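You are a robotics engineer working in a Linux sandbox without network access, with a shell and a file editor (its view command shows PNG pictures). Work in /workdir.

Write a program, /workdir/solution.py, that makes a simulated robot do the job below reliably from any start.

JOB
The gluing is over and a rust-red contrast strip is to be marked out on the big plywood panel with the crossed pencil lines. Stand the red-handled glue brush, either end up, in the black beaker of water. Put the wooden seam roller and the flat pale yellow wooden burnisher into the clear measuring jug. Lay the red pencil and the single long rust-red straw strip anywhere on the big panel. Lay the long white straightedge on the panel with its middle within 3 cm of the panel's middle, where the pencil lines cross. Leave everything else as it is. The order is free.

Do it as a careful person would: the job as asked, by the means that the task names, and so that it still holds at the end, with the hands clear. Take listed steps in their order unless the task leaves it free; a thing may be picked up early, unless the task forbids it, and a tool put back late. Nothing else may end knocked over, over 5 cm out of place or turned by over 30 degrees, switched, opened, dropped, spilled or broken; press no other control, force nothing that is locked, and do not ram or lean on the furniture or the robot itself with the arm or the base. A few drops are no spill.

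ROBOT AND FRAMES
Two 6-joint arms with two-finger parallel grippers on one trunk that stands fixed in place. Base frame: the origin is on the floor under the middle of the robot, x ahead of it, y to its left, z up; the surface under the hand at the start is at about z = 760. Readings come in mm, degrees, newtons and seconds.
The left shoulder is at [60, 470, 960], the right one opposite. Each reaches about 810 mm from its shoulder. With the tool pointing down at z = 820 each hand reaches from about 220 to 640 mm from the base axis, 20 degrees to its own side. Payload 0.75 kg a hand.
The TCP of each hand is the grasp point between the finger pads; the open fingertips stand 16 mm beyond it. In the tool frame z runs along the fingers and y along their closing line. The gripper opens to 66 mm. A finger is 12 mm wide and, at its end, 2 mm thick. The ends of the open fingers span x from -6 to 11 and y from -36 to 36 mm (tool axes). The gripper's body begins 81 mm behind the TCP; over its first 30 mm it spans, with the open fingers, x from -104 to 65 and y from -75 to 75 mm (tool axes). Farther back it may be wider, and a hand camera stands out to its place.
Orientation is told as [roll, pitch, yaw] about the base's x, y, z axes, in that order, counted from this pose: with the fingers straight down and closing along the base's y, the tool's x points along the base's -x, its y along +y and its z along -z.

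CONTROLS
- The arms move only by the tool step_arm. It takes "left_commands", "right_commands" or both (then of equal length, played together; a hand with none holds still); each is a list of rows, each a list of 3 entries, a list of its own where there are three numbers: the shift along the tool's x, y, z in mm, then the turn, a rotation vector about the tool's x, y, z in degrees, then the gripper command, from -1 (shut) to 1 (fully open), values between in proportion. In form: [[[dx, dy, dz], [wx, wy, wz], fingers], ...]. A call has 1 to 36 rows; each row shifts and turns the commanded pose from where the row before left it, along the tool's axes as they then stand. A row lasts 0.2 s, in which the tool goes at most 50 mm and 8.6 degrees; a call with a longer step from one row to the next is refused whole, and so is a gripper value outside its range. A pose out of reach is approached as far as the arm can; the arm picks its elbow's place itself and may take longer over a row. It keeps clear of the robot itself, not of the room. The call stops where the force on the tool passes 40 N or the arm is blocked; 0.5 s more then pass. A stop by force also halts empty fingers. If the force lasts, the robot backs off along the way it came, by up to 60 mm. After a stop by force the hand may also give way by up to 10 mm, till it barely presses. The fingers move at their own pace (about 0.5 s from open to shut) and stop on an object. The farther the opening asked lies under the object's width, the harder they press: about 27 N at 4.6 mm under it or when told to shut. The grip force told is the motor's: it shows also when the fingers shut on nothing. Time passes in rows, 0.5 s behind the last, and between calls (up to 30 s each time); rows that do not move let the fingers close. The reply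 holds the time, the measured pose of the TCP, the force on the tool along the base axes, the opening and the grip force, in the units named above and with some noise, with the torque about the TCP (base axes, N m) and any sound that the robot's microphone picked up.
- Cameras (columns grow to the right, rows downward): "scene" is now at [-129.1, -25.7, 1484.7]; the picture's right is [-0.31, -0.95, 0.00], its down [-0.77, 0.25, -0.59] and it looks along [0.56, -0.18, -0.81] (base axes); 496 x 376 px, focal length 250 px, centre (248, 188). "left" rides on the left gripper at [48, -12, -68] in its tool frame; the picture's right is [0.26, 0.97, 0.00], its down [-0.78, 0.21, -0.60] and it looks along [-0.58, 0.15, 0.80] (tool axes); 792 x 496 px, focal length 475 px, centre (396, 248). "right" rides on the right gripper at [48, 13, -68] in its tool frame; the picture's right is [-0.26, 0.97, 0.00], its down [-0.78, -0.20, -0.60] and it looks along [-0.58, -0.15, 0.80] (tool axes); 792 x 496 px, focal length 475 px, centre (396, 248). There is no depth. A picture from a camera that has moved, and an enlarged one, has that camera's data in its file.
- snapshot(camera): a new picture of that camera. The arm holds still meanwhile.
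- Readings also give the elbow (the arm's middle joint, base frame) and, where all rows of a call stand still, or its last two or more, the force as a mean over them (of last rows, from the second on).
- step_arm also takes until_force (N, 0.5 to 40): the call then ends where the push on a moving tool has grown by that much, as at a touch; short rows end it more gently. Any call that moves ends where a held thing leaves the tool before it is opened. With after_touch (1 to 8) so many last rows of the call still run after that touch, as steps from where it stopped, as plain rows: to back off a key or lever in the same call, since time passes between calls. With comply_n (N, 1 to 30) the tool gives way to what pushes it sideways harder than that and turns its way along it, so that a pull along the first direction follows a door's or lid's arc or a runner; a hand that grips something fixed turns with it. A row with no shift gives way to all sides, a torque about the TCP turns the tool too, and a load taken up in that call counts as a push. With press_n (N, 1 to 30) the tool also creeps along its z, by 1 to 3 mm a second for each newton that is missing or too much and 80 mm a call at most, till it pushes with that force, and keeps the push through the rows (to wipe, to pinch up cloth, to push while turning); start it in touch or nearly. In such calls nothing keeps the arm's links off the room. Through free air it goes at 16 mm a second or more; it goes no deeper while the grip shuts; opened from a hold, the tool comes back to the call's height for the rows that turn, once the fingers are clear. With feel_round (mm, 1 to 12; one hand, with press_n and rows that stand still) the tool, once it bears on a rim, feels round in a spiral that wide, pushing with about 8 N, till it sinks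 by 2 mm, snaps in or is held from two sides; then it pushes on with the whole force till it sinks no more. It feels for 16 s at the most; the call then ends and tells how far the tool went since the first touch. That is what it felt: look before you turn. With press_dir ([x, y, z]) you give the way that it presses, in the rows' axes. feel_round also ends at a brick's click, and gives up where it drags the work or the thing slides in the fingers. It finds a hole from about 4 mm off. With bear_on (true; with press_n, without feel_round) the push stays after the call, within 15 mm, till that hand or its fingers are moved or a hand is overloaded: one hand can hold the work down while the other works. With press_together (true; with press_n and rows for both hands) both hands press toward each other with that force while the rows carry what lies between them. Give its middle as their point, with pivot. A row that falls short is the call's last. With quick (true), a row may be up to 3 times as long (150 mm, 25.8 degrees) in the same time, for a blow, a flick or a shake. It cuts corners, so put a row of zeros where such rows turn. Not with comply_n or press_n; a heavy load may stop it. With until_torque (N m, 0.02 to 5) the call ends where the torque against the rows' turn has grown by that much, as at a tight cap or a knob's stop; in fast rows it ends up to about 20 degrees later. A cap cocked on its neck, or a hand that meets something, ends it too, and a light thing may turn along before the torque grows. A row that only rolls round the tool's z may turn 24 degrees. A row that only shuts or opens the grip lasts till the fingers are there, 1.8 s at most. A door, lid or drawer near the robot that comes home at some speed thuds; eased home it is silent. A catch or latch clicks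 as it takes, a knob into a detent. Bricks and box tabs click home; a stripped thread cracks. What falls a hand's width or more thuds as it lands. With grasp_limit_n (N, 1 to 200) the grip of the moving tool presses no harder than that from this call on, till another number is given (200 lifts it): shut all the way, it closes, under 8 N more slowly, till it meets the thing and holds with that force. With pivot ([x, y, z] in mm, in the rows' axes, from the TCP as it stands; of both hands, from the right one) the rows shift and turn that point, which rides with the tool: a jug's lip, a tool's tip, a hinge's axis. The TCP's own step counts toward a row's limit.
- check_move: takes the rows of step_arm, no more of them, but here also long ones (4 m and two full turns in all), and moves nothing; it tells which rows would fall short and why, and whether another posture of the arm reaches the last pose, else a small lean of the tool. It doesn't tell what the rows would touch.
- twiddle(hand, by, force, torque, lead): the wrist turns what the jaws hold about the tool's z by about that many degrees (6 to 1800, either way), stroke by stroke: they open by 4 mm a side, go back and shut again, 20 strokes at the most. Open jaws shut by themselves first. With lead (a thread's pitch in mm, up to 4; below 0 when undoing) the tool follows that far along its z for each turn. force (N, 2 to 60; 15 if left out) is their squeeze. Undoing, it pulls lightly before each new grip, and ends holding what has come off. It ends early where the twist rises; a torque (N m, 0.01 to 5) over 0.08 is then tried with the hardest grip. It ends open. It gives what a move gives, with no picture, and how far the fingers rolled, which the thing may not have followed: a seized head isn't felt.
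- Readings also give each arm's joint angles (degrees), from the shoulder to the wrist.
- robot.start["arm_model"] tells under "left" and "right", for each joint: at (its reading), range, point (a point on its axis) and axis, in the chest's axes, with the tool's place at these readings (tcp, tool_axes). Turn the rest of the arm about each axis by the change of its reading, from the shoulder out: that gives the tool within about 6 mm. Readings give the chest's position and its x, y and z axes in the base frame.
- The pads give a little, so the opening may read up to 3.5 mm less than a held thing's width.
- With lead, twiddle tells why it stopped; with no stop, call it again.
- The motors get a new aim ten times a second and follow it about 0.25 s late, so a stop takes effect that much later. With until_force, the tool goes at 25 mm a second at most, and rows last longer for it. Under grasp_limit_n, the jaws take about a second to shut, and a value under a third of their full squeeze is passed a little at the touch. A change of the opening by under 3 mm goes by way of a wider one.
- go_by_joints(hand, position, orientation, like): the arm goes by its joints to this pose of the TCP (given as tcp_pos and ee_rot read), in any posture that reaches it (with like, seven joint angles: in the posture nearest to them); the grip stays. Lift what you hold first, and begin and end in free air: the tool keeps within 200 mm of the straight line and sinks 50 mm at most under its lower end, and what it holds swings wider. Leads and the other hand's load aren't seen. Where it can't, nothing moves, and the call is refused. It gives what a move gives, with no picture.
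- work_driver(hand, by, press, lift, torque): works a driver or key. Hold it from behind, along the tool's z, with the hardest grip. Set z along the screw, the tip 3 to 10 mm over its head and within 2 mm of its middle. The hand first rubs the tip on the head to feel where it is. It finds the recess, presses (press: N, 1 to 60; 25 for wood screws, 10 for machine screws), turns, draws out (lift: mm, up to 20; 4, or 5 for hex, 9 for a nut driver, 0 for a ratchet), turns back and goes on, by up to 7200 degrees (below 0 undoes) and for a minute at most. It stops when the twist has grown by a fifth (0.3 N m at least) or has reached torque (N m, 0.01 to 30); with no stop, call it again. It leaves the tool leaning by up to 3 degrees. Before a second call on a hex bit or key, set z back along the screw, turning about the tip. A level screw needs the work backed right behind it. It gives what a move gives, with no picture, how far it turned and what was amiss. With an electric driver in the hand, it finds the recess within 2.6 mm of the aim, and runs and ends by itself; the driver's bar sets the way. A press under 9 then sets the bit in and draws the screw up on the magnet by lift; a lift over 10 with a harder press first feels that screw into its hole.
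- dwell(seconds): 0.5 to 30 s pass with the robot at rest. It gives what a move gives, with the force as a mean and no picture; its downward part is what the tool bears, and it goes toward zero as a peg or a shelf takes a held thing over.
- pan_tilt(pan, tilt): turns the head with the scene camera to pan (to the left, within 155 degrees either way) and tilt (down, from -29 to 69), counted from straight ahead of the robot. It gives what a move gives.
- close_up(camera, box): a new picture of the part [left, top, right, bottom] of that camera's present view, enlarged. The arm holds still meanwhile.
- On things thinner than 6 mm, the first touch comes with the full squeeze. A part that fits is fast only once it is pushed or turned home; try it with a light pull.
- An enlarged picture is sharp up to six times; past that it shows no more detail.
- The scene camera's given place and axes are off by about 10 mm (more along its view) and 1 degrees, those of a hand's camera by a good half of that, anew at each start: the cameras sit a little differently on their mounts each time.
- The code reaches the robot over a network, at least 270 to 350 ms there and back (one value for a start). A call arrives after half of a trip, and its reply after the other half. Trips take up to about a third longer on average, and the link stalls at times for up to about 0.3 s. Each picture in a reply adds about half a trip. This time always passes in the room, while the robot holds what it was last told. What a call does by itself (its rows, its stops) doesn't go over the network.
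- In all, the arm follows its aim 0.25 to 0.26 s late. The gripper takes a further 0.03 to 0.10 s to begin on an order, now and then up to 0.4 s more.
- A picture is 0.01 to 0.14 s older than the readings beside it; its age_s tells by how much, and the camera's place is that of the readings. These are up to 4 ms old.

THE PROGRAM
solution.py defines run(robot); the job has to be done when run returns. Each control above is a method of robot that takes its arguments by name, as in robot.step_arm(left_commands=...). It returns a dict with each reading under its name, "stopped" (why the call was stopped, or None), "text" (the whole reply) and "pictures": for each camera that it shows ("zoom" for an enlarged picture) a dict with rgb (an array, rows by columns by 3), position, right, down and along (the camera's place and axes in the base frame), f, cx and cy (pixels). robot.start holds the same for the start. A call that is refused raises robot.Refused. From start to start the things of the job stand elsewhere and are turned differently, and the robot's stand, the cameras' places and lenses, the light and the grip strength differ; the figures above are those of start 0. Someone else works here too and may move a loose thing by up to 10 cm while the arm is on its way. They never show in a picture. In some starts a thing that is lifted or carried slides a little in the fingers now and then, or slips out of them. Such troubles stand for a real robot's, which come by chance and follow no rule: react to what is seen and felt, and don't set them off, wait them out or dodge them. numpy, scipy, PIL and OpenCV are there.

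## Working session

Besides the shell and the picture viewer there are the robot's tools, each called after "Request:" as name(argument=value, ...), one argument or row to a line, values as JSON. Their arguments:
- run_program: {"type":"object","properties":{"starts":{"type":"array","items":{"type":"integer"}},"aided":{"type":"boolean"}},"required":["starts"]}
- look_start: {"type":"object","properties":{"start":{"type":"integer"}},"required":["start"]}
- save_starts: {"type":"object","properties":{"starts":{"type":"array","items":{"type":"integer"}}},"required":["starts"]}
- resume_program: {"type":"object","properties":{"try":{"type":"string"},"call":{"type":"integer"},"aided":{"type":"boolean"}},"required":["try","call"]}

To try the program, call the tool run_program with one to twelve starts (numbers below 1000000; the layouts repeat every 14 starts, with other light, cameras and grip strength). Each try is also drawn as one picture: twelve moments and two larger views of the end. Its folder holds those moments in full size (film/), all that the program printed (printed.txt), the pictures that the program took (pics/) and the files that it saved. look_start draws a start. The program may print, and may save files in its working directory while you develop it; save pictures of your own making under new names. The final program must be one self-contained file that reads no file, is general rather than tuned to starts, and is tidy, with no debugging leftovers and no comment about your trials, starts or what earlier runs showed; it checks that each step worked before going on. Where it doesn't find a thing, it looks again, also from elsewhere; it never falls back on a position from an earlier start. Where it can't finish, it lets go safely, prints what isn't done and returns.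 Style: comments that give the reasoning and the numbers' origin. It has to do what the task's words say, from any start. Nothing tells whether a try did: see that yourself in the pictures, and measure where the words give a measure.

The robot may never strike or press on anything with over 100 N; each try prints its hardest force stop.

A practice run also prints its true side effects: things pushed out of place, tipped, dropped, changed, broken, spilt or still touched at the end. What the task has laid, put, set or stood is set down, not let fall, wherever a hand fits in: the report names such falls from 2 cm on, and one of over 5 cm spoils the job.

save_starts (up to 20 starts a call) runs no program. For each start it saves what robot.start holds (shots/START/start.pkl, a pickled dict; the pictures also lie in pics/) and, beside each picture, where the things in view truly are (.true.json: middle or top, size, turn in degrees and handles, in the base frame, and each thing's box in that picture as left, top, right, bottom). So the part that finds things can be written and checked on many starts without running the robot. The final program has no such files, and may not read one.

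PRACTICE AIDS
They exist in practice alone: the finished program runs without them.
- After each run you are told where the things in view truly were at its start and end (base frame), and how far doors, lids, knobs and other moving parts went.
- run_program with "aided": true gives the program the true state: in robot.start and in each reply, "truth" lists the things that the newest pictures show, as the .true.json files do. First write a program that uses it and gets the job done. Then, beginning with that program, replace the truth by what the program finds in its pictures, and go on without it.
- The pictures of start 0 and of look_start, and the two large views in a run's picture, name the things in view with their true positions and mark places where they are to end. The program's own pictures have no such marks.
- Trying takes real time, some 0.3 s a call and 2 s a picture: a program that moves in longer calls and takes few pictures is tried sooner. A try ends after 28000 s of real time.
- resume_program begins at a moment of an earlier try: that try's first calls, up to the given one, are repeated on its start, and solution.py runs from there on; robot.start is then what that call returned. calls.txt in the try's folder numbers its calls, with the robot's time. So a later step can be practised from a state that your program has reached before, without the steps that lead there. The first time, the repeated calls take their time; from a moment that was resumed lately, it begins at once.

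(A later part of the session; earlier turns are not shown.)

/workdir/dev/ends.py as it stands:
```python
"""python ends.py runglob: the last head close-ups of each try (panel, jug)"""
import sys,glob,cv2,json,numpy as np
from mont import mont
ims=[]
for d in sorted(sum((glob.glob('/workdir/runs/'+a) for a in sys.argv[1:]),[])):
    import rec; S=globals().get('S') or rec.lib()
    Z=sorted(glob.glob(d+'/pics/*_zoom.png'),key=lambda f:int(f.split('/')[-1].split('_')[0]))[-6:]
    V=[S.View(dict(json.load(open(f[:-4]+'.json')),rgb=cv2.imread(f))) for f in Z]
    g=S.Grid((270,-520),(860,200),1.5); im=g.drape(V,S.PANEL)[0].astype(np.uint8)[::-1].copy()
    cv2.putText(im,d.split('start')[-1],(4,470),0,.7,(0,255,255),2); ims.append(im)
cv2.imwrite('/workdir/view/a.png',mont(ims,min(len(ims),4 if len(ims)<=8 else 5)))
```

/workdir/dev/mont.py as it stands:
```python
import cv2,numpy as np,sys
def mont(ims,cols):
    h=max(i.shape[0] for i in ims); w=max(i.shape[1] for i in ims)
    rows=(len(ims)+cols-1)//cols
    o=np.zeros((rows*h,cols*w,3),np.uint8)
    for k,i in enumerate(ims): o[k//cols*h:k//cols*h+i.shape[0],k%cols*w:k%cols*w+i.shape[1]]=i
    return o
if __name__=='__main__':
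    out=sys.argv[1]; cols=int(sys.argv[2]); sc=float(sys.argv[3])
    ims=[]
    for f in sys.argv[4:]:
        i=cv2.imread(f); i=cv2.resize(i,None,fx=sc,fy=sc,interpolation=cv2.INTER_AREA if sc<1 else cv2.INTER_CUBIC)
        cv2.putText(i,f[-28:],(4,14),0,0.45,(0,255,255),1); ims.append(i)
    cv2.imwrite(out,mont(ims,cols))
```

View /workdir/view/a.png

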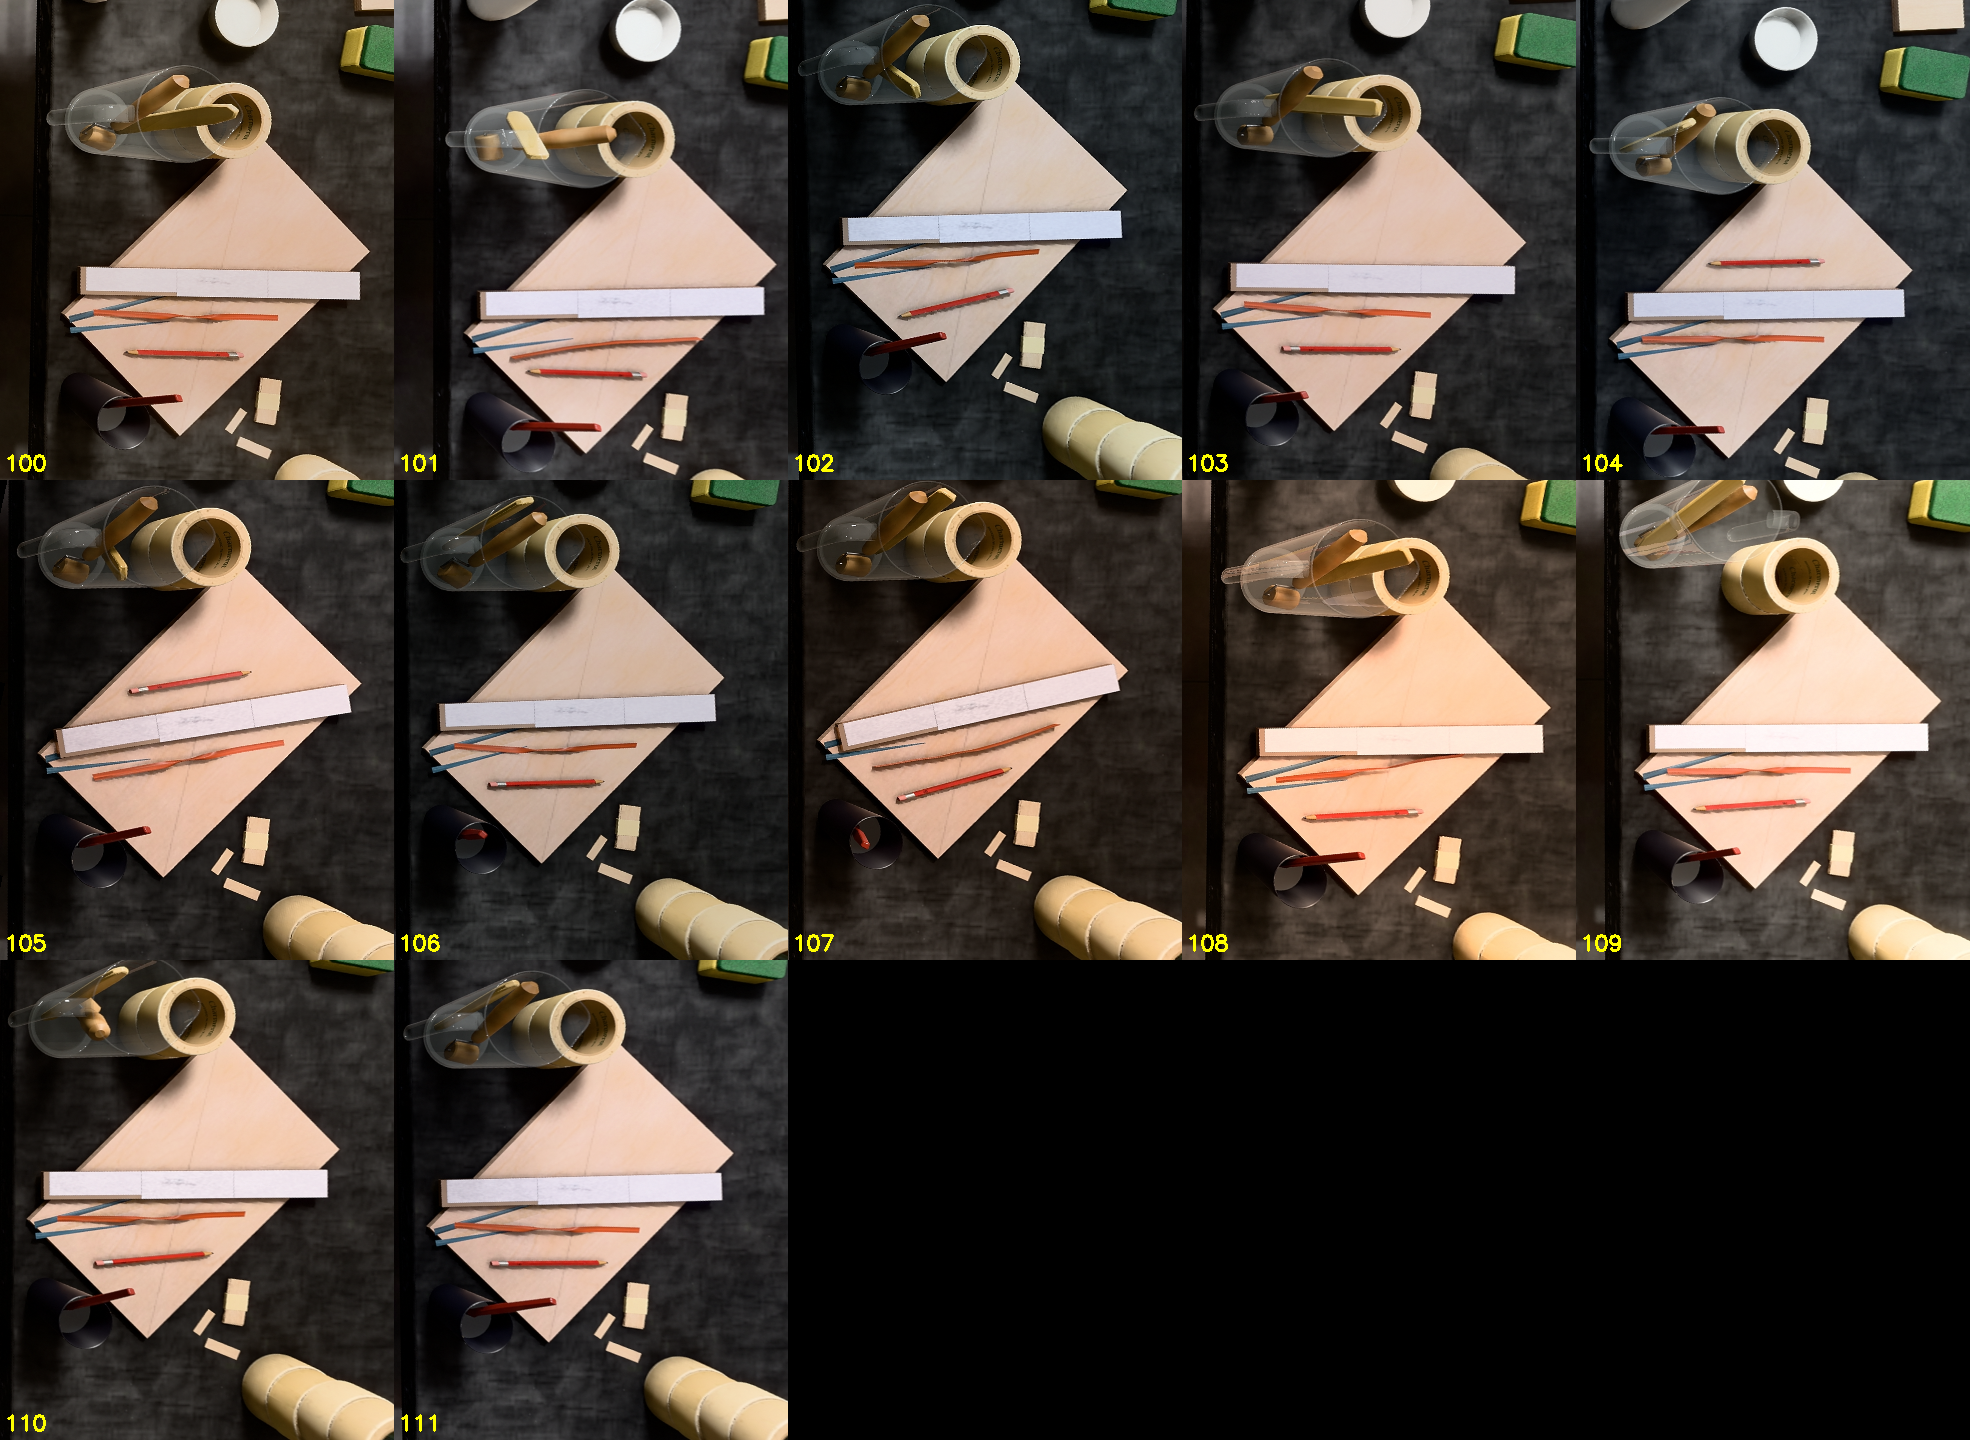

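Request:
run_program(
  starts=[112,113,126,127,128,129,130,131,132,137,138,139],
)

```text
start 112: the program ran to its end; ended at 617 s after 256 calls; force stops 0; side effects: none; picture: runs/030_start112/film.png
truly, at the start (base frame, mm): red glue brush middle [512.0, -262.0, 773.0], turned 168.0 degrees; black mixing beaker middle [350.0, -320.0, 803.0], turned 90.0 degrees; wooden seam roller middle [541.0, -144.0, 782.0], turned 90.0 degrees; measuring jug middle [355.0, 90.0, 832.0], turned 180.0 degrees; boxwood burnisher middle [367.0, -132.0, 772.0], turned 160.0 degrees; pencil middle [464.0, -478.0, 764.0], turned 168.0 degrees; pencilled plywood panel middle [549.0, -151.0, 765.0], turned 135.0 degrees; rust stock straw middle [450.0, -480.0, 760.0], its own corners [[590.0, -479.0, 762.0], [310.0, -473.0, 760.0], [310.0, -482.0, 760.0], [590.0, -488.0, 761.0]], 100% lying open; white straightedge middle [601.0, -51.0, 773.0], turned 90.0 degrees; press hand wheel middle [441.0, 585.0, 1016.0], turned to 0.0 degrees (shut 0.0, open 2088.0); mint nozzle cap middle [350.0, 300.0, 919.0], turned 90.0 degrees; press platen middle [435.0, 585.0, 858.0], slid to 0.0 (shut 0.0, open 58.0); white glue bottle middle [350.0, 300.0, 833.0], turned 90.0 degrees; trimmed straw wedge middle [404.0, -217.0, 769.0], its own corners [[478.0, -207.0, 769.0], [329.0, -222.0, 769.0], [330.0, -231.0, 769.0], [478.0, -208.0, 769.0]], 100% lying open; seam roller wheel middle [475.0, -150.0, 784.0], turned to -2.9 degrees (shut 0.0, open 360.0); masking tape roll middle [700.0, -460.0, 886.0], turned 70.0 degrees
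truly, at the end (base frame, mm): red glue brush middle [344.0, -295.0, 842.0], turned -76.0 degrees; black mixing beaker middle [350.0, -320.0, 803.0], turned 90.0 degrees; wooden seam roller middle [373.0, 99.0, 833.0], turned 137.0 degrees; measuring jug middle [355.0, 90.0, 832.0], turned 180.0 degrees; boxwood burnisher middle [370.0, 121.0, 836.0], turned -143.0 degrees; pencil middle [510.0, -265.0, 773.0], turned -168.0 degrees; pencilled plywood panel middle [549.0, -151.0, 765.0], turned 135.0 degrees; rust stock straw middle [530.0, -213.0, 774.0], its own corners [[663.0, -171.0, 778.0], [394.0, -241.0, 776.0], [395.0, -246.0, 769.0], [663.0, -170.0, 769.0]], 100% lying open; white straightedge middle [549.0, -148.0, 773.0], turned 95.0 degrees; press hand wheel middle [441.0, 585.0, 1016.0], turned to 0.0 degrees (shut 0.0, open 2088.0); mint nozzle cap middle [350.0, 300.0, 919.0], turned 90.0 degrees; press platen middle [435.0, 585.0, 858.0], slid to 0.0 (shut 0.0, open 58.0); small hammer middle [454.0, -605.0, 771.0], turned 28.0 degrees; white glue bottle middle [350.0, 300.0, 833.0], turned 90.0 degrees; masking tape roll middle [700.0, -460.0, 886.0], turned 70.0 degrees; trimmed straw wedge middle [404.0, -217.0, 769.0], its own corners [[478.0, -207.0, 769.0], [329.0, -222.0, 769.0], [330.0, -230.0, 769.0], [478.0, -208.0, 769.0]], 100% lying open
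truly, parts that move: press hand wheel turns from 0 (shut) to 2088 (open) degrees: 0 at the start, 0 to 0 on the way, 0 at the end; press platen slides from 0 (shut) to 58 (open) mm: 0 at the start, 0 to 0 on the way, 0 at the end; seam roller wheel turns from 0 (shut) to 360 (open) degrees: -2.9 at the start, -68 to -1.9 on the way, -68 at the end
All six things are in their places.

start 113: the program ran to its end; ended at 699 s after 279 calls; force stops 0; side effects: none; picture: runs/030_start113/film.png
truly, at the start (base frame, mm): red glue brush middle [563.0, -331.0, 773.0], turned 96.0 degrees; black mixing beaker middle [400.0, -370.0, 803.0], turned 90.0 degrees; wooden seam roller middle [591.0, -194.0, 782.0], turned 90.0 degrees; measuring jug middle [405.0, 40.0, 832.0], turned 180.0 degrees; boxwood burnisher middle [610.0, -133.0, 773.0], turned 167.0 degrees; pencil middle [497.0, -516.0, 764.0], turned -17.0 degrees; pencilled plywood panel middle [599.0, -201.0, 765.0], turned 135.0 degrees; rust stock straw middle [500.0, -530.0, 761.0], its own corners [[640.0, -529.0, 762.0], [360.0, -521.0, 760.0], [360.0, -530.0, 760.0], [640.0, -538.0, 762.0]], 100% lying open; white straightedge middle [572.0, -70.0, 773.0], turned 90.0 degrees; press hand wheel middle [491.0, 535.0, 1016.0], turned to 0.0 degrees (shut 0.0, open 2088.0); mint nozzle cap middle [400.0, 250.0, 919.0], turned 90.0 degrees; press platen middle [485.0, 535.0, 858.0], slid to 0.0 (shut 0.0, open 58.0); white glue bottle middle [400.0, 250.0, 833.0], turned 90.0 degrees; trimmed straw wedge middle [454.0, -267.0, 769.0], its own corners [[528.0, -257.0, 769.0], [379.0, -272.0, 769.0], [380.0, -281.0, 769.0], [528.0, -258.0, 769.0]], 100% lying open
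truly, at the end (base frame, mm): red glue brush middle [400.0, -345.0, 843.0], turned -91.0 degrees; black mixing beaker middle [400.0, -370.0, 803.0], turned 90.0 degrees; wooden seam roller middle [423.0, 49.0, 833.0], turned 139.0 degrees; measuring jug middle [405.0, 40.0, 832.0], turned 180.0 degrees; boxwood burnisher middle [410.0, 75.0, 837.0], turned -117.0 degrees; pencil middle [545.0, -305.0, 773.0], turned -4.0 degrees; pencilled plywood panel middle [599.0, -201.0, 765.0], turned 135.0 degrees; rust stock straw middle [553.0, -245.0, 773.0], its own corners [[692.0, -233.0, 772.0], [414.0, -248.0, 769.0], [414.0, -257.0, 769.0], [692.0, -241.0, 769.0]], 100% lying open; white straightedge middle [599.0, -198.0, 773.0], turned 90.0 degrees; press hand wheel middle [491.0, 535.0, 1016.0], turned to 0.0 degrees (shut 0.0, open 2088.0); mint nozzle cap middle [400.0, 250.0, 919.0], turned 90.0 degrees; press platen middle [485.0, 535.0, 858.0], slid to 0.0 (shut 0.0, open 58.0); small hammer middle [504.0, -655.0, 771.0], turned 28.0 degrees; white glue bottle middle [400.0, 250.0, 833.0], turned 90.0 degrees; trimmed straw wedge middle [455.0, -265.0, 769.0], its own corners [[530.0, -260.0, 769.0], [380.0, -266.0, 769.0], [380.0, -274.0, 769.0], [530.0, -261.0, 769.0]], 100% lying open
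truly, parts that move: press hand wheel turns from 0 (shut) to 2088 (open) degrees: 0 at the start, 0 to 0 on the way, 0 at the end; press platen slides from 0 (shut) to 58 (open) mm: 0 at the start, 0 to 0 on the way, 0 at the end; seam roller wheel turns from 0 (shut) to 360 (open) degrees: -2.9 at the start, -116.6 to 0.7 on the way, -116.6 at the end
All six things are in their places.

start 126: the program ran to its end; ended at 636 s after 253 calls; force stops 0; side effects: none; picture: runs/030_start126/film.png
truly, at the start (base frame, mm): red glue brush middle [512.0, -262.0, 773.0], turned 168.0 degrees; black mixing beaker middle [350.0, -320.0, 803.0], turned 90.0 degrees; wooden seam roller middle [541.0, -144.0, 782.0], turned 90.0 degrees; measuring jug middle [355.0, 90.0, 832.0], turned 180.0 degrees; boxwood burnisher middle [367.0, -132.0, 772.0], turned 160.0 degrees; pencil middle [464.0, -478.0, 764.0], turned 168.0 degrees; pencilled plywood panel middle [549.0, -151.0, 765.0], turned 135.0 degrees; rust stock straw middle [450.0, -480.0, 760.0], its own corners [[590.0, -479.0, 762.0], [310.0, -473.0, 760.0], [310.0, -482.0, 760.0], [590.0, -488.0, 761.0]], 100% lying open; white straightedge middle [601.0, -51.0, 773.0], turned 90.0 degrees; mint nozzle cap middle [350.0, 300.0, 919.0], turned 90.0 degrees; trimmed straw wedge middle [404.0, -217.0, 769.0], its own corners [[478.0, -207.0, 769.0], [329.0, -222.0, 769.0], [330.0, -231.0, 769.0], [478.0, -208.0, 769.0]], 100% lying open; masking tape roll middle [506.0, 90.0, 814.0], turned -70.0 degrees; seam roller wheel middle [475.0, -150.0, 784.0], turned to -2.9 degrees (shut 0.0, open 360.0); straw sliver middle [504.0, 89.0, 787.0], its own corners [[524.0, 56.0, 760.0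], [482.0, 118.0, 817.0], [485.0, 120.0, 817.0], [527.0, 58.0, 760.0]], 100% lying open; white glue bottle middle [350.0, 300.0, 833.0], turned 90.0 degrees; masking tape roll middle [506.0, 89.0, 778.0], turned 160.0 degrees
truly, at the end (base frame, mm): red glue brush middle [344.0, -295.0, 842.0], turned -77.0 degrees; black mixing beaker middle [350.0, -320.0, 803.0], turned 90.0 degrees; wooden seam roller middle [377.0, 124.0, 844.0], turned 127.0 degrees; measuring jug middle [356.0, 90.0, 832.0], turned 179.0 degrees; boxwood burnisher middle [378.0, 90.0, 820.0], turned -2.0 degrees; pencil middle [514.0, -265.0, 773.0], turned -167.0 degrees; pencilled plywood panel middle [549.0, -150.0, 765.0], turned 135.0 degrees; rust stock straw middle [524.0, -213.0, 773.0], its own corners [[390.0, -251.0, 769.0], [659.0, -180.0, 769.0], [657.0, -171.0, 772.0], [388.0, -242.0, 769.0]], 100% lying open; white straightedge middle [542.0, -150.0, 773.0], turned 98.0 degrees; mint nozzle cap middle [350.0, 300.0, 919.0], turned 90.0 degrees; small hammer middle [454.0, -605.0, 771.0], turned 28.0 degrees; white glue bottle middle [350.0, 300.0, 833.0], turned 90.0 degrees; seam roller wheel middle [364.0, 112.0, 780.0], turned to -6.0 degrees (shut 0.0, open 360.0); trimmed straw wedge middle [403.0, -215.0, 769.0], its own corners [[478.0, -203.0, 769.0], [329.0, -222.0, 769.0], [330.0, -230.0, 769.0], [478.0, -204.0, 769.0]], 100% lying open; masking tape roll middle [700.0, -460.0, 886.0], turned 70.0 degrees
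truly, parts that move: seam roller wheel turns from 0 (shut) to 360 (open) degrees: -2.9 at the start, -6.4 to -0.1 on the way, -6 at the end; press hand wheel turns from 0 (shut) to 2088 (open) degrees: 0 at the start, 0 to 0 on the way, 0 at the end
All six things are in their places.

start 127: the program ran to its end; ended at 632 s after 261 calls; force stops 0; side effects: none; picture: runs/030_start127/film.png
truly, at the start (base frame, mm): red glue brush middle [563.0, -330.0, 773.0], turned 96.0 degrees; black mixing beaker middle [400.0, -370.0, 803.0], turned 90.0 degrees; wooden seam roller middle [591.0, -194.0, 782.0], turned 90.0 degrees; measuring jug middle [405.0, 40.0, 832.0], turned -180.0 degrees; boxwood burnisher middle [610.0, -133.0, 773.0], turned 167.0 degrees; pencil middle [497.0, -516.0, 764.0], turned -17.0 degrees; pencilled plywood panel middle [599.0, -201.0, 765.0], turned 135.0 degrees; rust stock straw middle [500.0, -530.0, 761.0], its own corners [[640.0, -529.0, 762.0], [360.0, -521.0, 760.0], [360.0, -530.0, 760.0], [640.0, -538.0, 762.0]], 100% lying open; white straightedge middle [572.0, -70.0, 773.0], turned 90.0 degrees; press hand wheel middle [491.0, 535.0, 1016.0], turned to 0.0 degrees (shut 0.0, open 2088.0); press platen middle [485.0, 535.0, 858.0], slid to 0.0 (shut 0.0, open 58.0); mint nozzle cap middle [400.0, 250.0, 919.0], turned 90.0 degrees; white glue bottle middle [400.0, 250.0, 833.0], turned 90.0 degrees; trimmed straw wedge middle [454.0, -267.0, 769.0], its own corners [[528.0, -257.0, 769.0], [379.0, -272.0, 769.0], [380.0, -280.0, 769.0], [528.0, -258.0, 769.0]], 100% lying open; seam roller wheel middle [525.0, -200.0, 784.0], turned to -2.9 degrees (shut 0.0, open 360.0)
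truly, at the end (base frame, mm): red glue brush middle [384.0, -350.0, 843.0], turned -49.0 degrees; black mixing beaker middle [400.0, -370.0, 803.0], turned 90.0 degrees; wooden seam roller middle [418.0, 50.0, 833.0], turned 170.0 degrees; measuring jug middle [405.0, 40.0, 832.0], turned -180.0 degrees; boxwood burnisher middle [400.0, 67.0, 837.0], turned 70.0 degrees; pencil middle [552.0, -307.0, 773.0], turned 2.0 degrees; pencilled plywood panel middle [599.0, -201.0, 765.0], turned 135.0 degrees; rust stock straw middle [556.0, -255.0, 774.0], its own corners [[693.0, -233.0, 779.0], [417.0, -259.0, 777.0], [417.0, -263.0, 769.0], [693.0, -232.0, 770.0]], 100% lying open; white straightedge middle [598.0, -198.0, 773.0], turned 90.0 degrees; press hand wheel middle [491.0, 535.0, 1016.0], turned to 0.0 degrees (shut 0.0, open 2088.0); press platen middle [485.0, 535.0, 858.0], slid to 0.0 (shut 0.0, open 58.0); mint nozzle cap middle [400.0, 250.0, 919.0], turned 90.0 degrees; white glue bottle middle [400.0, 250.0, 833.0], turned 90.0 degrees; small hammer middle [504.0, -655.0, 771.0], turned 28.0 degrees; trimmed straw wedge middle [454.0, -267.0, 769.0], its own corners [[528.0, -258.0, 769.0], [379.0, -273.0, 769.0], [380.0, -281.0, 769.0], [528.0, -259.0, 769.0]], 100% lying open
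truly, parts that move: press hand wheel turns from 0 (shut) to 2088 (open) degrees: 0 at the start, 0 to 0 on the way, 0 at the end; press platen slides from 0 (shut) to 58 (open) mm: 0 at the start, 0 to 0 on the way, 0 at the end; seam roller wheel turns from 0 (shut) to 360 (open) degrees: -2.9 at the start, -85 to -2.7 on the way, -84.9 at the end
All six things are in their places.

start 128: the program ran to its end; ended at 937 s after 370 calls; force stops 0; side effects: none; picture: runs/030_start128/film.png
truly, at the start (base frame, mm): red glue brush middle [522.0, -297.0, 773.0], turned -1.0 degrees; black mixing beaker middle [400.0, -370.0, 803.0], turned 90.0 degrees; wooden seam roller middle [591.0, -194.0, 782.0], turned 90.0 degrees; measuring jug middle [405.0, 40.0, 832.0], turned 180.0 degrees; boxwood burnisher middle [432.0, -238.0, 774.0], turned 180.0 degrees; pencil middle [498.0, -513.0, 764.0], turned -177.0 degrees; pencilled plywood panel middle [599.0, -201.0, 765.0], turned 135.0 degrees; rust stock straw middle [500.0, -530.0, 760.0], its own corners [[640.0, -529.0, 760.0], [360.0, -522.0, 760.0], [360.0, -531.0, 760.0], [640.0, -538.0, 760.0]], 100% lying open; white straightedge middle [482.0, -147.0, 773.0], turned 90.0 degrees; press hand wheel middle [491.0, 535.0, 1016.0], turned to 0.0 degrees (shut 0.0, open 2088.0); press platen middle [485.0, 535.0, 858.0], slid to 0.0 (shut 0.0, open 58.0); mint nozzle cap middle [400.0, 250.0, 919.0], turned 90.0 degrees; white glue bottle middle [400.0, 250.0, 833.0], turned 90.0 degrees; trimmed straw wedge middle [454.0, -267.0, 769.0], its own corners [[528.0, -257.0, 769.0], [379.0, -272.0, 769.0], [380.0, -281.0, 769.0], [528.0, -258.0, 769.0]], 100% lying open; seam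 roller wheel middle [525.0, -200.0, 784.0], turned to -2.9 degrees (shut 0.0, open 360.0)
truly, at the end (base frame, mm): red glue brush middle [399.0, -344.0, 843.0], turned -98.0 degrees; black mixing beaker middle [396.0, -369.0, 803.0], turned 88.0 degrees; wooden seam roller middle [426.0, 51.0, 832.0], turned 113.0 degrees; measuring jug middle [405.0, 40.0, 832.0], turned -180.0 degrees; boxwood burnisher middle [414.0, 79.0, 839.0], turned 74.0 degrees; pencil middle [600.0, -332.0, 773.0], turned -131.0 degrees; pencilled plywood panel middle [599.0, -201.0, 765.0], turned 135.0 degrees; rust stock straw middle [533.0, -159.0, 773.0], its own corners [[628.0, -57.0, 769.0], [432.0, -255.0, 769.0], [438.0, -261.0, 770.0], [634.0, -63.0, 769.0]], 100% lying open; white straightedge middle [556.0, -251.0, 773.0], turned 141.0 degrees; press hand wheel middle [491.0, 535.0, 1016.0], turned to 0.0 degrees (shut 0.0, open 2088.0); press platen middle [485.0, 535.0, 858.0], slid to 0.0 (shut 0.0, open 58.0); mint nozzle cap middle [400.0, 250.0, 919.0], turned 90.0 degrees; small hammer middle [504.0, -655.0, 771.0], turned 28.0 degrees; white glue bottle middle [400.0, 250.0, 833.0], turned 90.0 degrees; trimmed straw wedge middle [454.0, -267.0, 769.0], its own corners [[528.0, -257.0, 769.0], [379.0, -272.0, 769.0], [380.0, -280.0, 769.0], [528.0, -258.0, 769.0]], 100% lying open
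truly, parts that move: press hand wheel turns from 0 (shut) to 2088 (open) degrees: 0 at the start, 0 to 0 on the way, 0 at the end; press platen slides from 0 (shut) to 58 (open) mm: 0 at the start, 0 to 0 on the way, 0 at the end; seam roller wheel turns from 0 (shut) to 360 (open) degrees: -2.9 at the start, -185.4 to -2.9 on the way, -185.4 at the end
Looking again: the burnisher slipped out
Looking again: the straightedge is not where it was seen
All six things are in their places.

start 129: the program ran to its end; ended at 922 s after 354 calls; force stops 0; side effects: none; picture: runs/030_start129/film.png
truly, at the start (base frame, mm): red glue brush middle [576.0, -327.0, 773.0], turned -5.0 degrees; black mixing beaker middle [400.0, -420.0, 803.0], turned 90.0 degrees; wooden seam roller middle [591.0, -244.0, 782.0], turned 90.0 degrees; measuring jug middle [405.0, -10.0, 832.0], turned -180.0 degrees; boxwood burnisher middle [418.0, -234.0, 772.0], turned -10.0 degrees; pencil middle [583.0, -570.0, 764.0], turned -159.0 degrees; pencilled plywood panel middle [599.0, -251.0, 765.0], turned 135.0 degrees; rust stock straw middle [500.0, -580.0, 761.0], its own corners [[640.0, -578.0, 762.0], [360.0, -572.0, 760.0], [360.0, -581.0, 760.0], [640.0, -587.0, 762.0]], 100% lying open; white straightedge middle [572.0, -120.0, 773.0], turned 90.0 degrees; press hand wheel middle [491.0, 485.0, 1016.0], turned to 0.0 degrees (shut 0.0, open 2088.0); press platen middle [485.0, 485.0, 858.0], slid to 0.0 (shut 0.0, open 58.0); mint nozzle cap middle [400.0, 200.0, 919.0], turned 90.0 degrees; trimmed straw wedge middle [454.0, -317.0, 769.0], its own corners [[528.0, -307.0, 769.0], [379.0, -322.0, 769.0], [380.0, -330.0, 769.0], [528.0, -308.0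, 769.0]], 100% lying open; white glue bottle middle [400.0, 200.0, 833.0], turned 90.0 degrees; seam roller wheel middle [525.0, -250.0, 784.0], turned to -2.9 degrees (shut 0.0, open 360.0)
truly, at the end (base frame, mm): red glue brush middle [407.0, -395.0, 843.0], turned -105.0 degrees; black mixing beaker middle [400.0, -420.0, 803.0], turned 90.0 degrees; wooden seam roller middle [418.0, 0.0, 833.0], turned 160.0 degrees; measuring jug middle [405.0, -10.0, 832.0], turned -180.0 degrees; boxwood burnisher middle [460.0, -3.0, 838.0], turned -125.0 degrees; pencil middle [561.0, -362.0, 773.0], turned -170.0 degrees; pencilled plywood panel middle [599.0, -251.0, 765.0], turned 135.0 degrees; rust stock straw middle [553.0, -299.0, 772.0], its own corners [[692.0, -297.0, 769.0], [415.0, -313.0, 769.0], [414.0, -304.0, 769.0], [692.0, -288.0, 770.0]], 100% lying open; white straightedge middle [596.0, -249.0, 773.0], turned 93.0 degrees; press hand wheel middle [491.0, 485.0, 1016.0], turned to 0.0 degrees (shut 0.0, open 2088.0); press platen middle [485.0, 485.0, 858.0], slid to 0.0 (shut 0.0, open 58.0); mint nozzle cap middle [400.0, 200.0, 919.0], turned 90.0 degrees; small hammer middle [504.0, -705.0, 771.0], turned 28.0 degrees; trimmed straw wedge middle [454.0, -316.0, 769.0], its own corners [[528.0, -306.0, 769.0], [379.0, -322.0, 769.0], [380.0, -331.0, 769.0], [528.0, -307.0, 769.0]], 100% lying open; white glue bottle middle [400.0, 200.0, 833.0], turned 90.0 degrees
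truly, parts that move: press hand wheel turns from 0 (shut) to 2088 (open) degrees: 0 at the start, 0 to 0 on the way, 0 at the end; press platen slides from 0 (shut) to 58 (open) mm: 0 at the start, 0 to 0 on the way, 0 at the end; seam roller wheel turns from 0 (shut) to 360 (open) degrees: -2.9 at the start, -158.1 to 15.2 on the way, -158.1 at the end
Looking again: the seam roller is not where it was seen
Looking again: the straightedge slipped out
Looking again: the straightedge is not where it was seen
All six things are in their places.

start 130: the program ran to its end; ended at 588 s after 257 calls; force stops 0; side effects: none; picture: runs/030_start130/film.png
truly, at the start (base frame, mm): red glue brush middle [509.0, -267.0, 773.0], turned -78.0 degrees; black mixing beaker middle [350.0, -320.0, 803.0], turned 90.0 degrees; wooden seam roller middle [541.0, -144.0, 782.0], turned 90.0 degrees; measuring jug middle [355.0, 90.0, 832.0], turned 180.0 degrees; boxwood burnisher middle [366.0, -110.0, 764.0], turned -148.0 degrees; pencil middle [495.0, -417.0, 764.0], turned 172.0 degrees; pencilled plywood panel middle [549.0, -151.0, 765.0], turned 135.0 degrees; rust stock straw middle [450.0, -480.0, 760.0], its own corners [[590.0, -479.0, 760.0], [310.0, -472.0, 760.0], [310.0, -481.0, 760.0], [590.0, -488.0, 760.0]], 100% lying open; white straightedge middle [522.0, -20.0, 773.0], turned 90.0 degrees; mint nozzle cap middle [350.0, 300.0, 919.0], turned 90.0 degrees; masking tape roll middle [506.0, 90.0, 814.0], turned -70.0 degrees; straw sliver middle [504.0, 89.0, 787.0], its own corners [[524.0, 56.0, 760.0], [482.0, 118.0, 817.0], [485.0, 120.0, 817.0], [527.0, 58.0, 760.0]], 100% lying open; white glue bottle middle [350.0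, 300.0, 833.0], turned 90.0 degrees; masking tape roll middle [506.0, 89.0, 778.0], turned 160.0 degrees; seam roller wheel middle [475.0, -150.0, 784.0], turned to -2.9 degrees (shut 0.0, open 360.0); straw sliver middle [525.0, 96.0, 761.0], its own corners [[537.0, 74.0, 760.0], [519.0, 120.0, 760.0], [514.0, 118.0, 760.0], [531.0, 72.0, 760.0]], 100% lying open
truly, at the end (base frame, mm): red glue brush middle [327.0, -309.0, 842.0], turned -24.0 degrees; black mixing beaker middle [350.0, -320.0, 803.0], turned 90.0 degrees; wooden seam roller middle [371.0, 99.0, 834.0], turned 173.0 degrees; measuring jug middle [355.0, 90.0, 832.0], turned 180.0 degrees; boxwood burnisher middle [350.0, 119.0, 837.0], turned 62.0 degrees; pencil middle [550.0, -280.0, 773.0], turned -144.0 degrees; pencilled plywood panel middle [549.0, -151.0, 765.0], turned 135.0 degrees; rust stock straw middle [504.0, -195.0, 772.0], its own corners [[643.0, -190.0, 769.0], [364.0, -194.0, 769.0], [365.0, -202.0, 771.0], [643.0, -199.0, 769.0]], 100% lying open; white straightedge middle [548.0, -149.0, 773.0], turned 91.0 degrees; mint nozzle cap middle [350.0, 300.0, 919.0], turned 90.0 degrees; small hammer middle [454.0, -605.0, 771.0], turned 28.0 degrees; white glue bottle middle [350.0, 300.0, 833.0], turned 90.0 degrees; trimmed straw wedge middle [403.0, -217.0, 769.0], its own corners [[478.0, -207.0, 769.0], [329.0, -223.0, 769.0], [330.0, -231.0, 769.0], [478.0, -208.0, 769.0]], 100% lying open
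truly, parts that move: seam roller wheel turns from 0 (shut) to 360 (open) degrees: -2.9 at the start, -118.2 to 7.3 on the way, -118.2 at the end; press hand wheel turns from 0 (shut) to 2088 (open) degrees: 0 at the start, 0 to 0 on the way, 0 at the end
All six things are in their places.

start 131: the program ran to its end; ended at 640 s after 272 calls; force stops 0; side effects: none; picture: runs/030_start131/film.png
truly, at the start (base frame, mm): red glue brush middle [482.0, -300.0, 773.0], turned -6.0 degrees; black mixing beaker middle [350.0, -370.0, 803.0], turned 90.0 degrees; wooden seam roller middle [541.0, -194.0, 782.0], turned 90.0 degrees; measuring jug middle [355.0, 40.0, 832.0], turned 180.0 degrees; boxwood burnisher middle [343.0, -157.0, 764.0], turned -148.0 degrees; pencil middle [504.0, -515.0, 764.0], turned -10.0 degrees; pencilled plywood panel middle [549.0, -201.0, 765.0], turned 135.0 degrees; rust stock straw middle [450.0, -530.0, 761.0], its own corners [[590.0, -529.0, 760.0], [310.0, -522.0, 760.0], [310.0, -531.0, 760.0], [590.0, -538.0, 760.0]], 100% lying open; white straightedge middle [467.0, -62.0, 771.0], turned 90.0 degrees; press hand wheel middle [441.0, 535.0, 1016.0], turned to 0.0 degrees (shut 0.0, open 2088.0); press platen middle [435.0, 535.0, 858.0], slid to 0.0 (shut 0.0, open 58.0); mint nozzle cap middle [350.0, 250.0, 919.0], turned 90.0 degrees; white glue bottle middle [350.0, 250.0, 833.0], turned 90.0 degrees; trimmed straw wedge middle [404.0, -267.0, 769.0], its own corners [[478.0, -257.0, 769.0], [329.0, -272.0, 769.0], [330.0, -281.0, 769.0], [478.0, -258.0, 769.0]], 100% lying open; seam roller wheel middle [475.0, -200.0, 784.0], turned to -2.3 degrees (shut 0.0, open 360.0)
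truly, at the end (base frame, mm): black mixing beaker middle [350.0, -370.0, 803.0], turned 90.0 degrees; wooden seam roller middle [355.0, 46.0, 834.0], turned -166.0 degrees; measuring jug middle [355.0, 40.0, 832.0], turned 180.0 degrees; boxwood burnisher middle [405.0, 50.0, 836.0], turned -20.0 degrees; pencil middle [489.0, -308.0, 773.0], turned -3.0 degrees; pencilled plywood panel middle [550.0, -200.0, 765.0], turned 135.0 degrees; rust stock straw middle [495.0, -251.0, 774.0], its own corners [[359.0, -236.0, 769.0], [632.0, -243.0, 769.0], [632.0, -245.0, 778.0], [360.0, -233.0, 778.0]], 100% lying open; white straightedge middle [549.0, -201.0, 773.0], turned 90.0 degrees; press hand wheel middle [441.0, 535.0, 1016.0], turned to 0.0 degrees (shut 0.0, open 2088.0); press platen middle [435.0, 535.0, 858.0], slid to 0.0 (shut 0.0, open 58.0); mint nozzle cap middle [350.0, 250.0, 919.0], turned 90.0 degrees; small hammer middle [454.0, -655.0, 771.0], turned 28.0 degrees; white glue bottle middle [350.0, 250.0, 833.0], turned 90.0 degrees; trimmed straw wedge middle [404.0, -266.0, 769.0], its own corners [[478.0, -256.0, 769.0], [329.0, -271.0, 769.0], [330.0, -280.0, 769.0], [479.0, -258.0, 769.0]], 100% lying open; masking tape roll middle [700.0, -510.0, 886.0], turned 70.0 degrees
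truly, parts that move: press hand wheel turns from 0 (shut) to 2088 (open) degrees: 0 at the start, 0 to 0 on the way, 0 at the end; press platen slides from 0 (shut) to 58 (open) mm: 0 at the start, 0 to 0 on the way, 0 at the end; seam roller wheel turns from 0 (shut) to 360 (open) degrees: -2.3 at the start, -192.6 to 2.5 on the way, -185.7 at the end
All six things are in their places.

start 132: the program ran to its end; ended at 954 s after 330 calls; force stops 0; side effects: none; picture: runs/030_start132/film.png
truly, at the start (base frame, mm): red glue brush middle [460.0, -320.0, 773.0], turned -172.0 degrees; black mixing beaker middle [350.0, -420.0, 803.0], turned 90.0 degrees; wooden seam roller middle [541.0, -244.0, 782.0], turned 90.0 degrees; measuring jug middle [355.0, -10.0, 832.0], turned 180.0 degrees; boxwood burnisher middle [391.0, -223.0, 773.0], turned 139.0 degrees; pencil middle [484.0, -571.0, 764.0], turned 165.0 degrees; pencilled plywood panel middle [549.0, -251.0, 765.0], turned 135.0 degrees; rust stock straw middle [450.0, -580.0, 760.0], its own corners [[590.0, -578.0, 760.0], [310.0, -573.0, 760.0], [310.0, -582.0, 760.0], [590.0, -587.0, 760.0]], 100% lying open; white straightedge middle [559.0, -120.0, 773.0], turned 90.0 degrees; press hand wheel middle [441.0, 485.0, 1016.0], turned to 0.0 degrees (shut 0.0, open 2088.0); press platen middle [435.0, 485.0, 858.0], slid to 0.0 (shut 0.0, open 58.0); mint nozzle cap middle [350.0, 200.0, 919.0], turned 90.0 degrees; white glue bottle middle [350.0, 200.0, 833.0], turned 90.0 degrees; trimmed straw wedge middle [404.0, -317.0, 769.0], its own corners [[478.0, -307.0, 769.0], [329.0, -322.0, 769.0], [330.0, -330.0, 769.0], [478.0, -309.0, 769.0]], 100% lying open
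truly, at the end (base frame, mm): red glue brush middle [349.0, -395.0, 843.0], turned -90.0 degrees; black mixing beaker middle [350.0, -420.0, 803.0], turned 90.0 degrees; wooden seam roller middle [484.0, -78.0, 778.0], turned -107.0 degrees; measuring jug middle [353.0, -9.0, 832.0], turned 180.0 degrees; boxwood burnisher middle [389.0, -9.0, 831.0], turned 46.0 degrees; pencil middle [556.0, -185.0, 773.0], turned 180.0 degrees; pencilled plywood panel middle [549.0, -251.0, 765.0], turned 135.0 degrees; rust stock straw middle [499.0, -306.0, 774.0], its own corners [[363.0, -328.0, 779.0], [636.0, -307.0, 778.0], [636.0, -305.0, 769.0], [363.0, -328.0, 770.0]], 96% lying open; white straightedge middle [552.0, -250.0, 773.0], turned 90.0 degrees; press hand wheel middle [441.0, 485.0, 1016.0], turned to 0.0 degrees (shut 0.0, open 2088.0); press platen middle [435.0, 485.0, 858.0], slid to 0.0 (shut 0.0, open 58.0); mint nozzle cap middle [350.0, 200.0, 919.0], turned 90.0 degrees; trimmed straw wedge middle [403.0, -318.0, 769.0], its own corners [[478.0, -313.0, 769.0], [328.0, -317.0, 769.0], [328.0, -325.0, 769.0], [478.0, -315.0, 769.0]], 100% lying open; small hammer middle [454.0, -705.0, 771.0], turned 28.0 degrees; veneer slip middle [590.0, -460.0, 760.0], turned 145.0 degrees; masking tape roll middle [700.0, -560.0, 886.0], turned 70.0 degrees
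truly, parts that move: press hand wheel turns from 0 (shut) to 2088 (open) degrees: 0 at the start, 0 to 0 on the way, 0 at the end; press platen slides from 0 (shut) to 58 (open) mm: 0 at the start, 0 to 0 on the way, 0 at the end; seam roller wheel turns from 0 (shut) to 360 (open) degrees: -2.9 at the start, -3.8 to 137 on the way, 133.6 at the end
Looking again: the seam roller slipped out
Not done: seam roller

start 137: the program ran to its end; ended at 857 s after 312 calls; force stops 0; side effects: none; picture: runs/030_start137/film.png
truly, at the start (base frame, mm): red glue brush middle [560.0, -306.0, 773.0], turned -23.0 degrees; black mixing beaker middle [400.0, -370.0, 803.0], turned 90.0 degrees; wooden seam roller middle [592.0, -193.0, 782.0], turned 90.0 degrees; measuring jug middle [413.0, 108.0, 832.0], turned -4.0 degrees; boxwood burnisher middle [502.0, -170.0, 774.0], turned 90.0 degrees; pencil middle [464.0, -495.0, 764.0], turned 177.0 degrees; pencilled plywood panel middle [599.0, -201.0, 765.0], turned 135.0 degrees; rust stock straw middle [500.0, -530.0, 760.0], its own corners [[640.0, -529.0, 760.0], [360.0, -522.0, 760.0], [360.0, -531.0, 760.0], [640.0, -538.0, 760.0]], 100% lying open; white straightedge middle [572.0, -70.0, 773.0], turned 90.0 degrees; press hand wheel middle [491.0, 535.0, 1016.0], turned to 0.0 degrees (shut 0.0, open 2088.0); press platen middle [485.0, 535.0, 858.0], slid to 0.0 (shut 0.0, open 58.0); mint nozzle cap middle [400.0, 250.0, 919.0], turned 90.0 degrees; white glue bottle middle [400.0, 250.0, 833.0], turned 90.0 degrees; trimmed straw wedge middle [454.0, -267.0, 769.0], its own corners [[528.0, -257.0, 769.0], [379.0, -272.0, 769.0], [380.0, -281.0, 769.0], [528.0, -258.0, 769.0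]], 100% lying open; seam roller wheel middle [526.0, -199.0, 784.0], turned to -2.4 degrees (shut 0.0, open 360.0)
truly, at the end (base frame, mm): red glue brush middle [397.0, -345.0, 843.0], turned -83.0 degrees; black mixing beaker middle [400.0, -370.0, 803.0], turned 90.0 degrees; wooden seam roller middle [400.0, 121.0, 833.0], turned 127.0 degrees; measuring jug middle [413.0, 107.0, 832.0], turned -4.0 degrees; boxwood burnisher middle [416.0, 96.0, 828.0], turned -130.0 degrees; pencil middle [600.0, -334.0, 773.0], turned -140.0 degrees; pencilled plywood panel middle [600.0, -201.0, 765.0], turned 135.0 degrees; rust stock straw middle [642.0, -268.0, 773.0], its own corners [[533.0, -351.0, 769.0], [759.0, -199.0, 769.0], [758.0, -196.0, 777.0], [528.0, -344.0, 772.0]], 100% lying open; white straightedge middle [606.0, -204.0, 773.0], turned 135.0 degrees; press hand wheel middle [491.0, 535.0, 1016.0], turned to 0.0 degrees (shut 0.0, open 2088.0); press platen middle [485.0, 535.0, 858.0], slid to 0.0 (shut 0.0, open 58.0); mint nozzle cap middle [400.0, 250.0, 919.0], turned 90.0 degrees; white glue bottle middle [400.0, 250.0, 833.0], turned 90.0 degrees; small hammer middle [504.0, -655.0, 771.0], turned 28.0 degrees; trimmed straw wedge middle [455.0, -269.0, 769.0], its own corners [[530.0, -264.0, 769.0], [380.0, -270.0, 769.0], [380.0, -279.0, 769.0], [530.0, -265.0, 769.0]], 100% lying open
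truly, parts that move: press hand wheel turns from 0 (shut) to 2088 (open) degrees: 0 at the start, 0 to 0 on the way, 0 at the end; press platen slides from 0 (shut) to 58 (open) mm: 0 at the start, 0 to 0 on the way, 0 at the end; seam roller wheel turns from 0 (shut) to 360 (open) degrees: -2.4 at the start, -206.6 to -2.4 on the way, -206.2 at the end
Looking again: the rust straw is not where it was seen
All six things are in their places.

start 138: the program ran to its end; ended at 656 s after 262 calls; force stops 0; side effects: none; picture: runs/030_start138/film.png
truly, at the start (base frame, mm): red glue brush middle [540.0, -229.0, 773.0], turned -23.0 degrees; black mixing beaker middle [350.0, -320.0, 803.0], turned 90.0 degrees; wooden seam roller middle [541.0, -144.0, 782.0], turned 90.0 degrees; measuring jug middle [355.0, 90.0, 832.0], turned 180.0 degrees; boxwood burnisher middle [360.0, -148.0, 772.0], turned 141.0 degrees; pencil middle [365.0, -469.0, 764.0], turned 5.0 degrees; pencilled plywood panel middle [549.0, -151.0, 765.0], turned 135.0 degrees; rust stock straw middle [450.0, -480.0, 761.0], its own corners [[590.0, -479.0, 760.0], [310.0, -472.0, 760.0], [310.0, -481.0, 760.0], [590.0, -488.0, 760.0]], 100% lying open; white straightedge middle [611.0, -67.0, 773.0], turned 90.0 degrees; mint nozzle cap middle [350.0, 300.0, 919.0], turned 90.0 degrees; masking tape roll middle [506.0, 90.0, 814.0], turned -70.0 degrees; straw sliver middle [504.0, 89.0, 787.0], its own corners [[524.0, 56.0, 760.0], [482.0, 118.0, 817.0], [485.0, 120.0, 817.0], [527.0, 58.0, 760.0]], 100% lying open; masking tape roll middle [506.0, 89.0, 778.0], turned 160.0 degrees; white glue bottle middle [350.0, 300.0, 833.0], turned 90.0 degrees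; seam roller wheel middle [475.0, -150.0, 784.0], turned to -2.9 degrees (shut 0.0, open 360.0); trimmed straw wedge middle [404.0, -217.0, 769.0], its own corners [[478.0, -207.0, 769.0], [329.0, -222.0, 769.0], [330.0, -231.0, 769.0], [478.0, -208.0, 769.0]], 100% lying open
truly, at the end (base frame, mm): red glue brush middle [354.0, -295.0, 843.0], turned -99.0 degrees; black mixing beaker middle [350.0, -320.0, 803.0], turned 90.0 degrees; wooden seam roller middle [370.0, 102.0, 833.0], turned 138.0 degrees; measuring jug middle [355.0, 90.0, 832.0], turned -180.0 degrees; boxwood burnisher middle [361.0, 126.0, 838.0], turned -102.0 degrees; pencil middle [505.0, -261.0, 773.0], turned 4.0 degrees; pencilled plywood panel middle [549.0, -151.0, 765.0], turned 135.0 degrees; rust stock straw middle [506.0, -192.0, 772.0], its own corners [[645.0, -198.0, 771.0], [367.0, -176.0, 769.0], [367.0, -184.0, 769.0], [645.0, -206.0, 769.0]], 100% lying open; white straightedge middle [545.0, -148.0, 773.0], turned 90.0 degrees; mint nozzle cap middle [350.0, 300.0, 919.0], turned 90.0 degrees; small hammer middle [454.0, -605.0, 771.0], turned 28.0 degrees; white glue bottle middle [350.0, 300.0, 833.0], turned 90.0 degrees; press hand wheel middle [441.0, 585.0, 1016.0], turned to 0.0 degrees (shut 0.0, open 2088.0); trimmed straw wedge middle [404.0, -218.0, 769.0], its own corners [[478.0, -208.0, 769.0], [329.0, -222.0, 769.0], [330.0, -231.0, 769.0], [478.0, -209.0, 769.0]], 100% lying open; masking tape roll middle [700.0, -460.0, 886.0], turned 70.0 degrees
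truly, parts that move: seam roller wheel turns from 0 (shut) to 360 (open) degrees: -2.9 at the start, -2.9 to 206.7 on the way, 141.7 at the end; press hand wheel turns from 0 (shut) to 2088 (open) degrees: 0 at the start, 0 to 0 on the way, 0 at the end
Looking again: the seam roller is not where it was seen
All six things are in their places.

start 139: the program ran to its end; ended at 727 s after 297 calls; force stops 0; side effects: none; picture: runs/030_start139/film.png
truly, at the start (base frame, mm): red glue brush middle [501.0, -395.0, 764.0], turned -11.0 degrees; black mixing beaker middle [350.0, -320.0, 803.0], turned 90.0 degrees; wooden seam roller middle [541.0, -144.0, 782.0], turned 90.0 degrees; measuring jug middle [355.0, 90.0, 832.0], turned -180.0 degrees; boxwood burnisher middle [344.0, -144.0, 771.0], turned 153.0 degrees; pencil middle [376.0, -504.0, 764.0], turned 1.0 degrees; pencilled plywood panel middle [549.0, -151.0, 765.0], turned 135.0 degrees; rust stock straw middle [450.0, -480.0, 760.0], its own corners [[590.0, -478.0, 760.0], [310.0, -472.0, 760.0], [310.0, -481.0, 760.0], [590.0, -487.0, 760.0]], 100% lying open; white straightedge middle [522.0, -20.0, 773.0], turned 90.0 degrees; press hand wheel middle [441.0, 585.0, 1016.0], turned to 0.0 degrees (shut 0.0, open 2088.0); mint nozzle cap middle [350.0, 300.0, 919.0], turned 90.0 degrees; press platen middle [435.0, 585.0, 858.0], slid to 0.0 (shut 0.0, open 58.0); white glue bottle middle [350.0, 300.0, 833.0], turned 90.0 degrees; trimmed straw wedge middle [404.0, -217.0, 769.0], its own corners [[478.0, -207.0, 769.0], [329.0, -222.0, 769.0], [330.0, -230.0, 769.0], [478.0, -208.0, 769.0]], 100% lying open; seam roller wheel middle [475.0, -150.0, 784.0],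 turned to -2.9 degrees (shut 0.0, open 360.0); veneer slip middle [590.0, -360.0, 760.0], turned 145.0 degrees
truly, at the end (base frame, mm): red glue brush middle [356.0, -295.0, 842.0], turned -102.0 degrees; black mixing beaker middle [350.0, -320.0, 803.0], turned 90.0 degrees; wooden seam roller middle [372.0, 100.0, 833.0], turned 138.0 degrees; measuring jug middle [355.0, 90.0, 832.0], turned -180.0 degrees; boxwood burnisher middle [370.0, 126.0, 837.0], turned -148.0 degrees; pencil middle [554.0, -83.0, 773.0], turned -176.0 degrees; pencilled plywood panel middle [550.0, -150.0, 765.0], turned 135.0 degrees; rust stock straw middle [525.0, -209.0, 773.0], its own corners [[664.0, -201.0, 769.0], [385.0, -208.0, 769.0], [385.0, -217.0, 772.0], [664.0, -210.0, 769.0]], 100% lying open; white straightedge middle [550.0, -148.0, 773.0], turned 94.0 degrees; press hand wheel middle [441.0, 585.0, 1016.0], turned to 0.0 degrees (shut 0.0, open 2088.0); mint nozzle cap middle [350.0, 300.0, 919.0], turned 90.0 degrees; press platen middle [435.0, 585.0, 858.0], slid to 0.0 (shut 0.0, open 58.0); white glue bottle middle [350.0, 300.0, 833.0], turned 90.0 degrees; small hammer middle [454.0, -605.0, 771.0], turned 28.0 degrees; white glue dish middle [570.0, 250.0, 774.0], turned 90.0 degrees; golden straw coaster middle [675.0, 530.0, 765.0], turned 92.0 degrees
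truly, parts that move: press hand wheel turns from 0 (shut) to 2088 (open) degrees: 0 at the start, 0 to 0 on the way, 0 at the end; press platen slides from 0 (shut) to 58 (open) mm: 0 at the start, 0 to 0 on the way, 0 at the end; seam roller wheel turns from 0 (shut) to 360 (open) degrees: -2.9 at the start, -251.6 to -2.5 on the way, -251.6 at the end
All six things are in their places.
```

```bash
cd /workdir; python dev/ends.py '030_*'; cat dev/pics.py; wc -l runs/030_start128/calls.txt runs/030_start132/calls.txt
```

```text
"""python pics.py run cols scale call..."""
import sys; sys.path.insert(0,'/workdir/dev')
import rec,cv2,numpy as np
from mont import mont
L=rec.load(sys.argv[1]); sc=float(sys.argv[3]); ims=[]
for i in map(int,sys.argv[4:]):
    p=list(rec.unpack(L[i][2])['pictures'].values())[0]; im=np.ascontiguousarray(p['rgb'][...,::-1]); k=sc*496/im.shape[0]
    im=cv2.resize(im,None,fx=k,fy=k,interpolation=cv2.INTER_AREA if k<1 else cv2.INTER_CUBIC); cv2.putText(im,str(i),(4,16),0,.6,(0,255,255),1); ims.append(im)
cv2.imwrite('/workdir/view/a.png',mont(ims,int(sys.argv[2])))
  370 runs/030_start128/calls.txt
  330 runs/030_start132/calls.txt
  700 total
```

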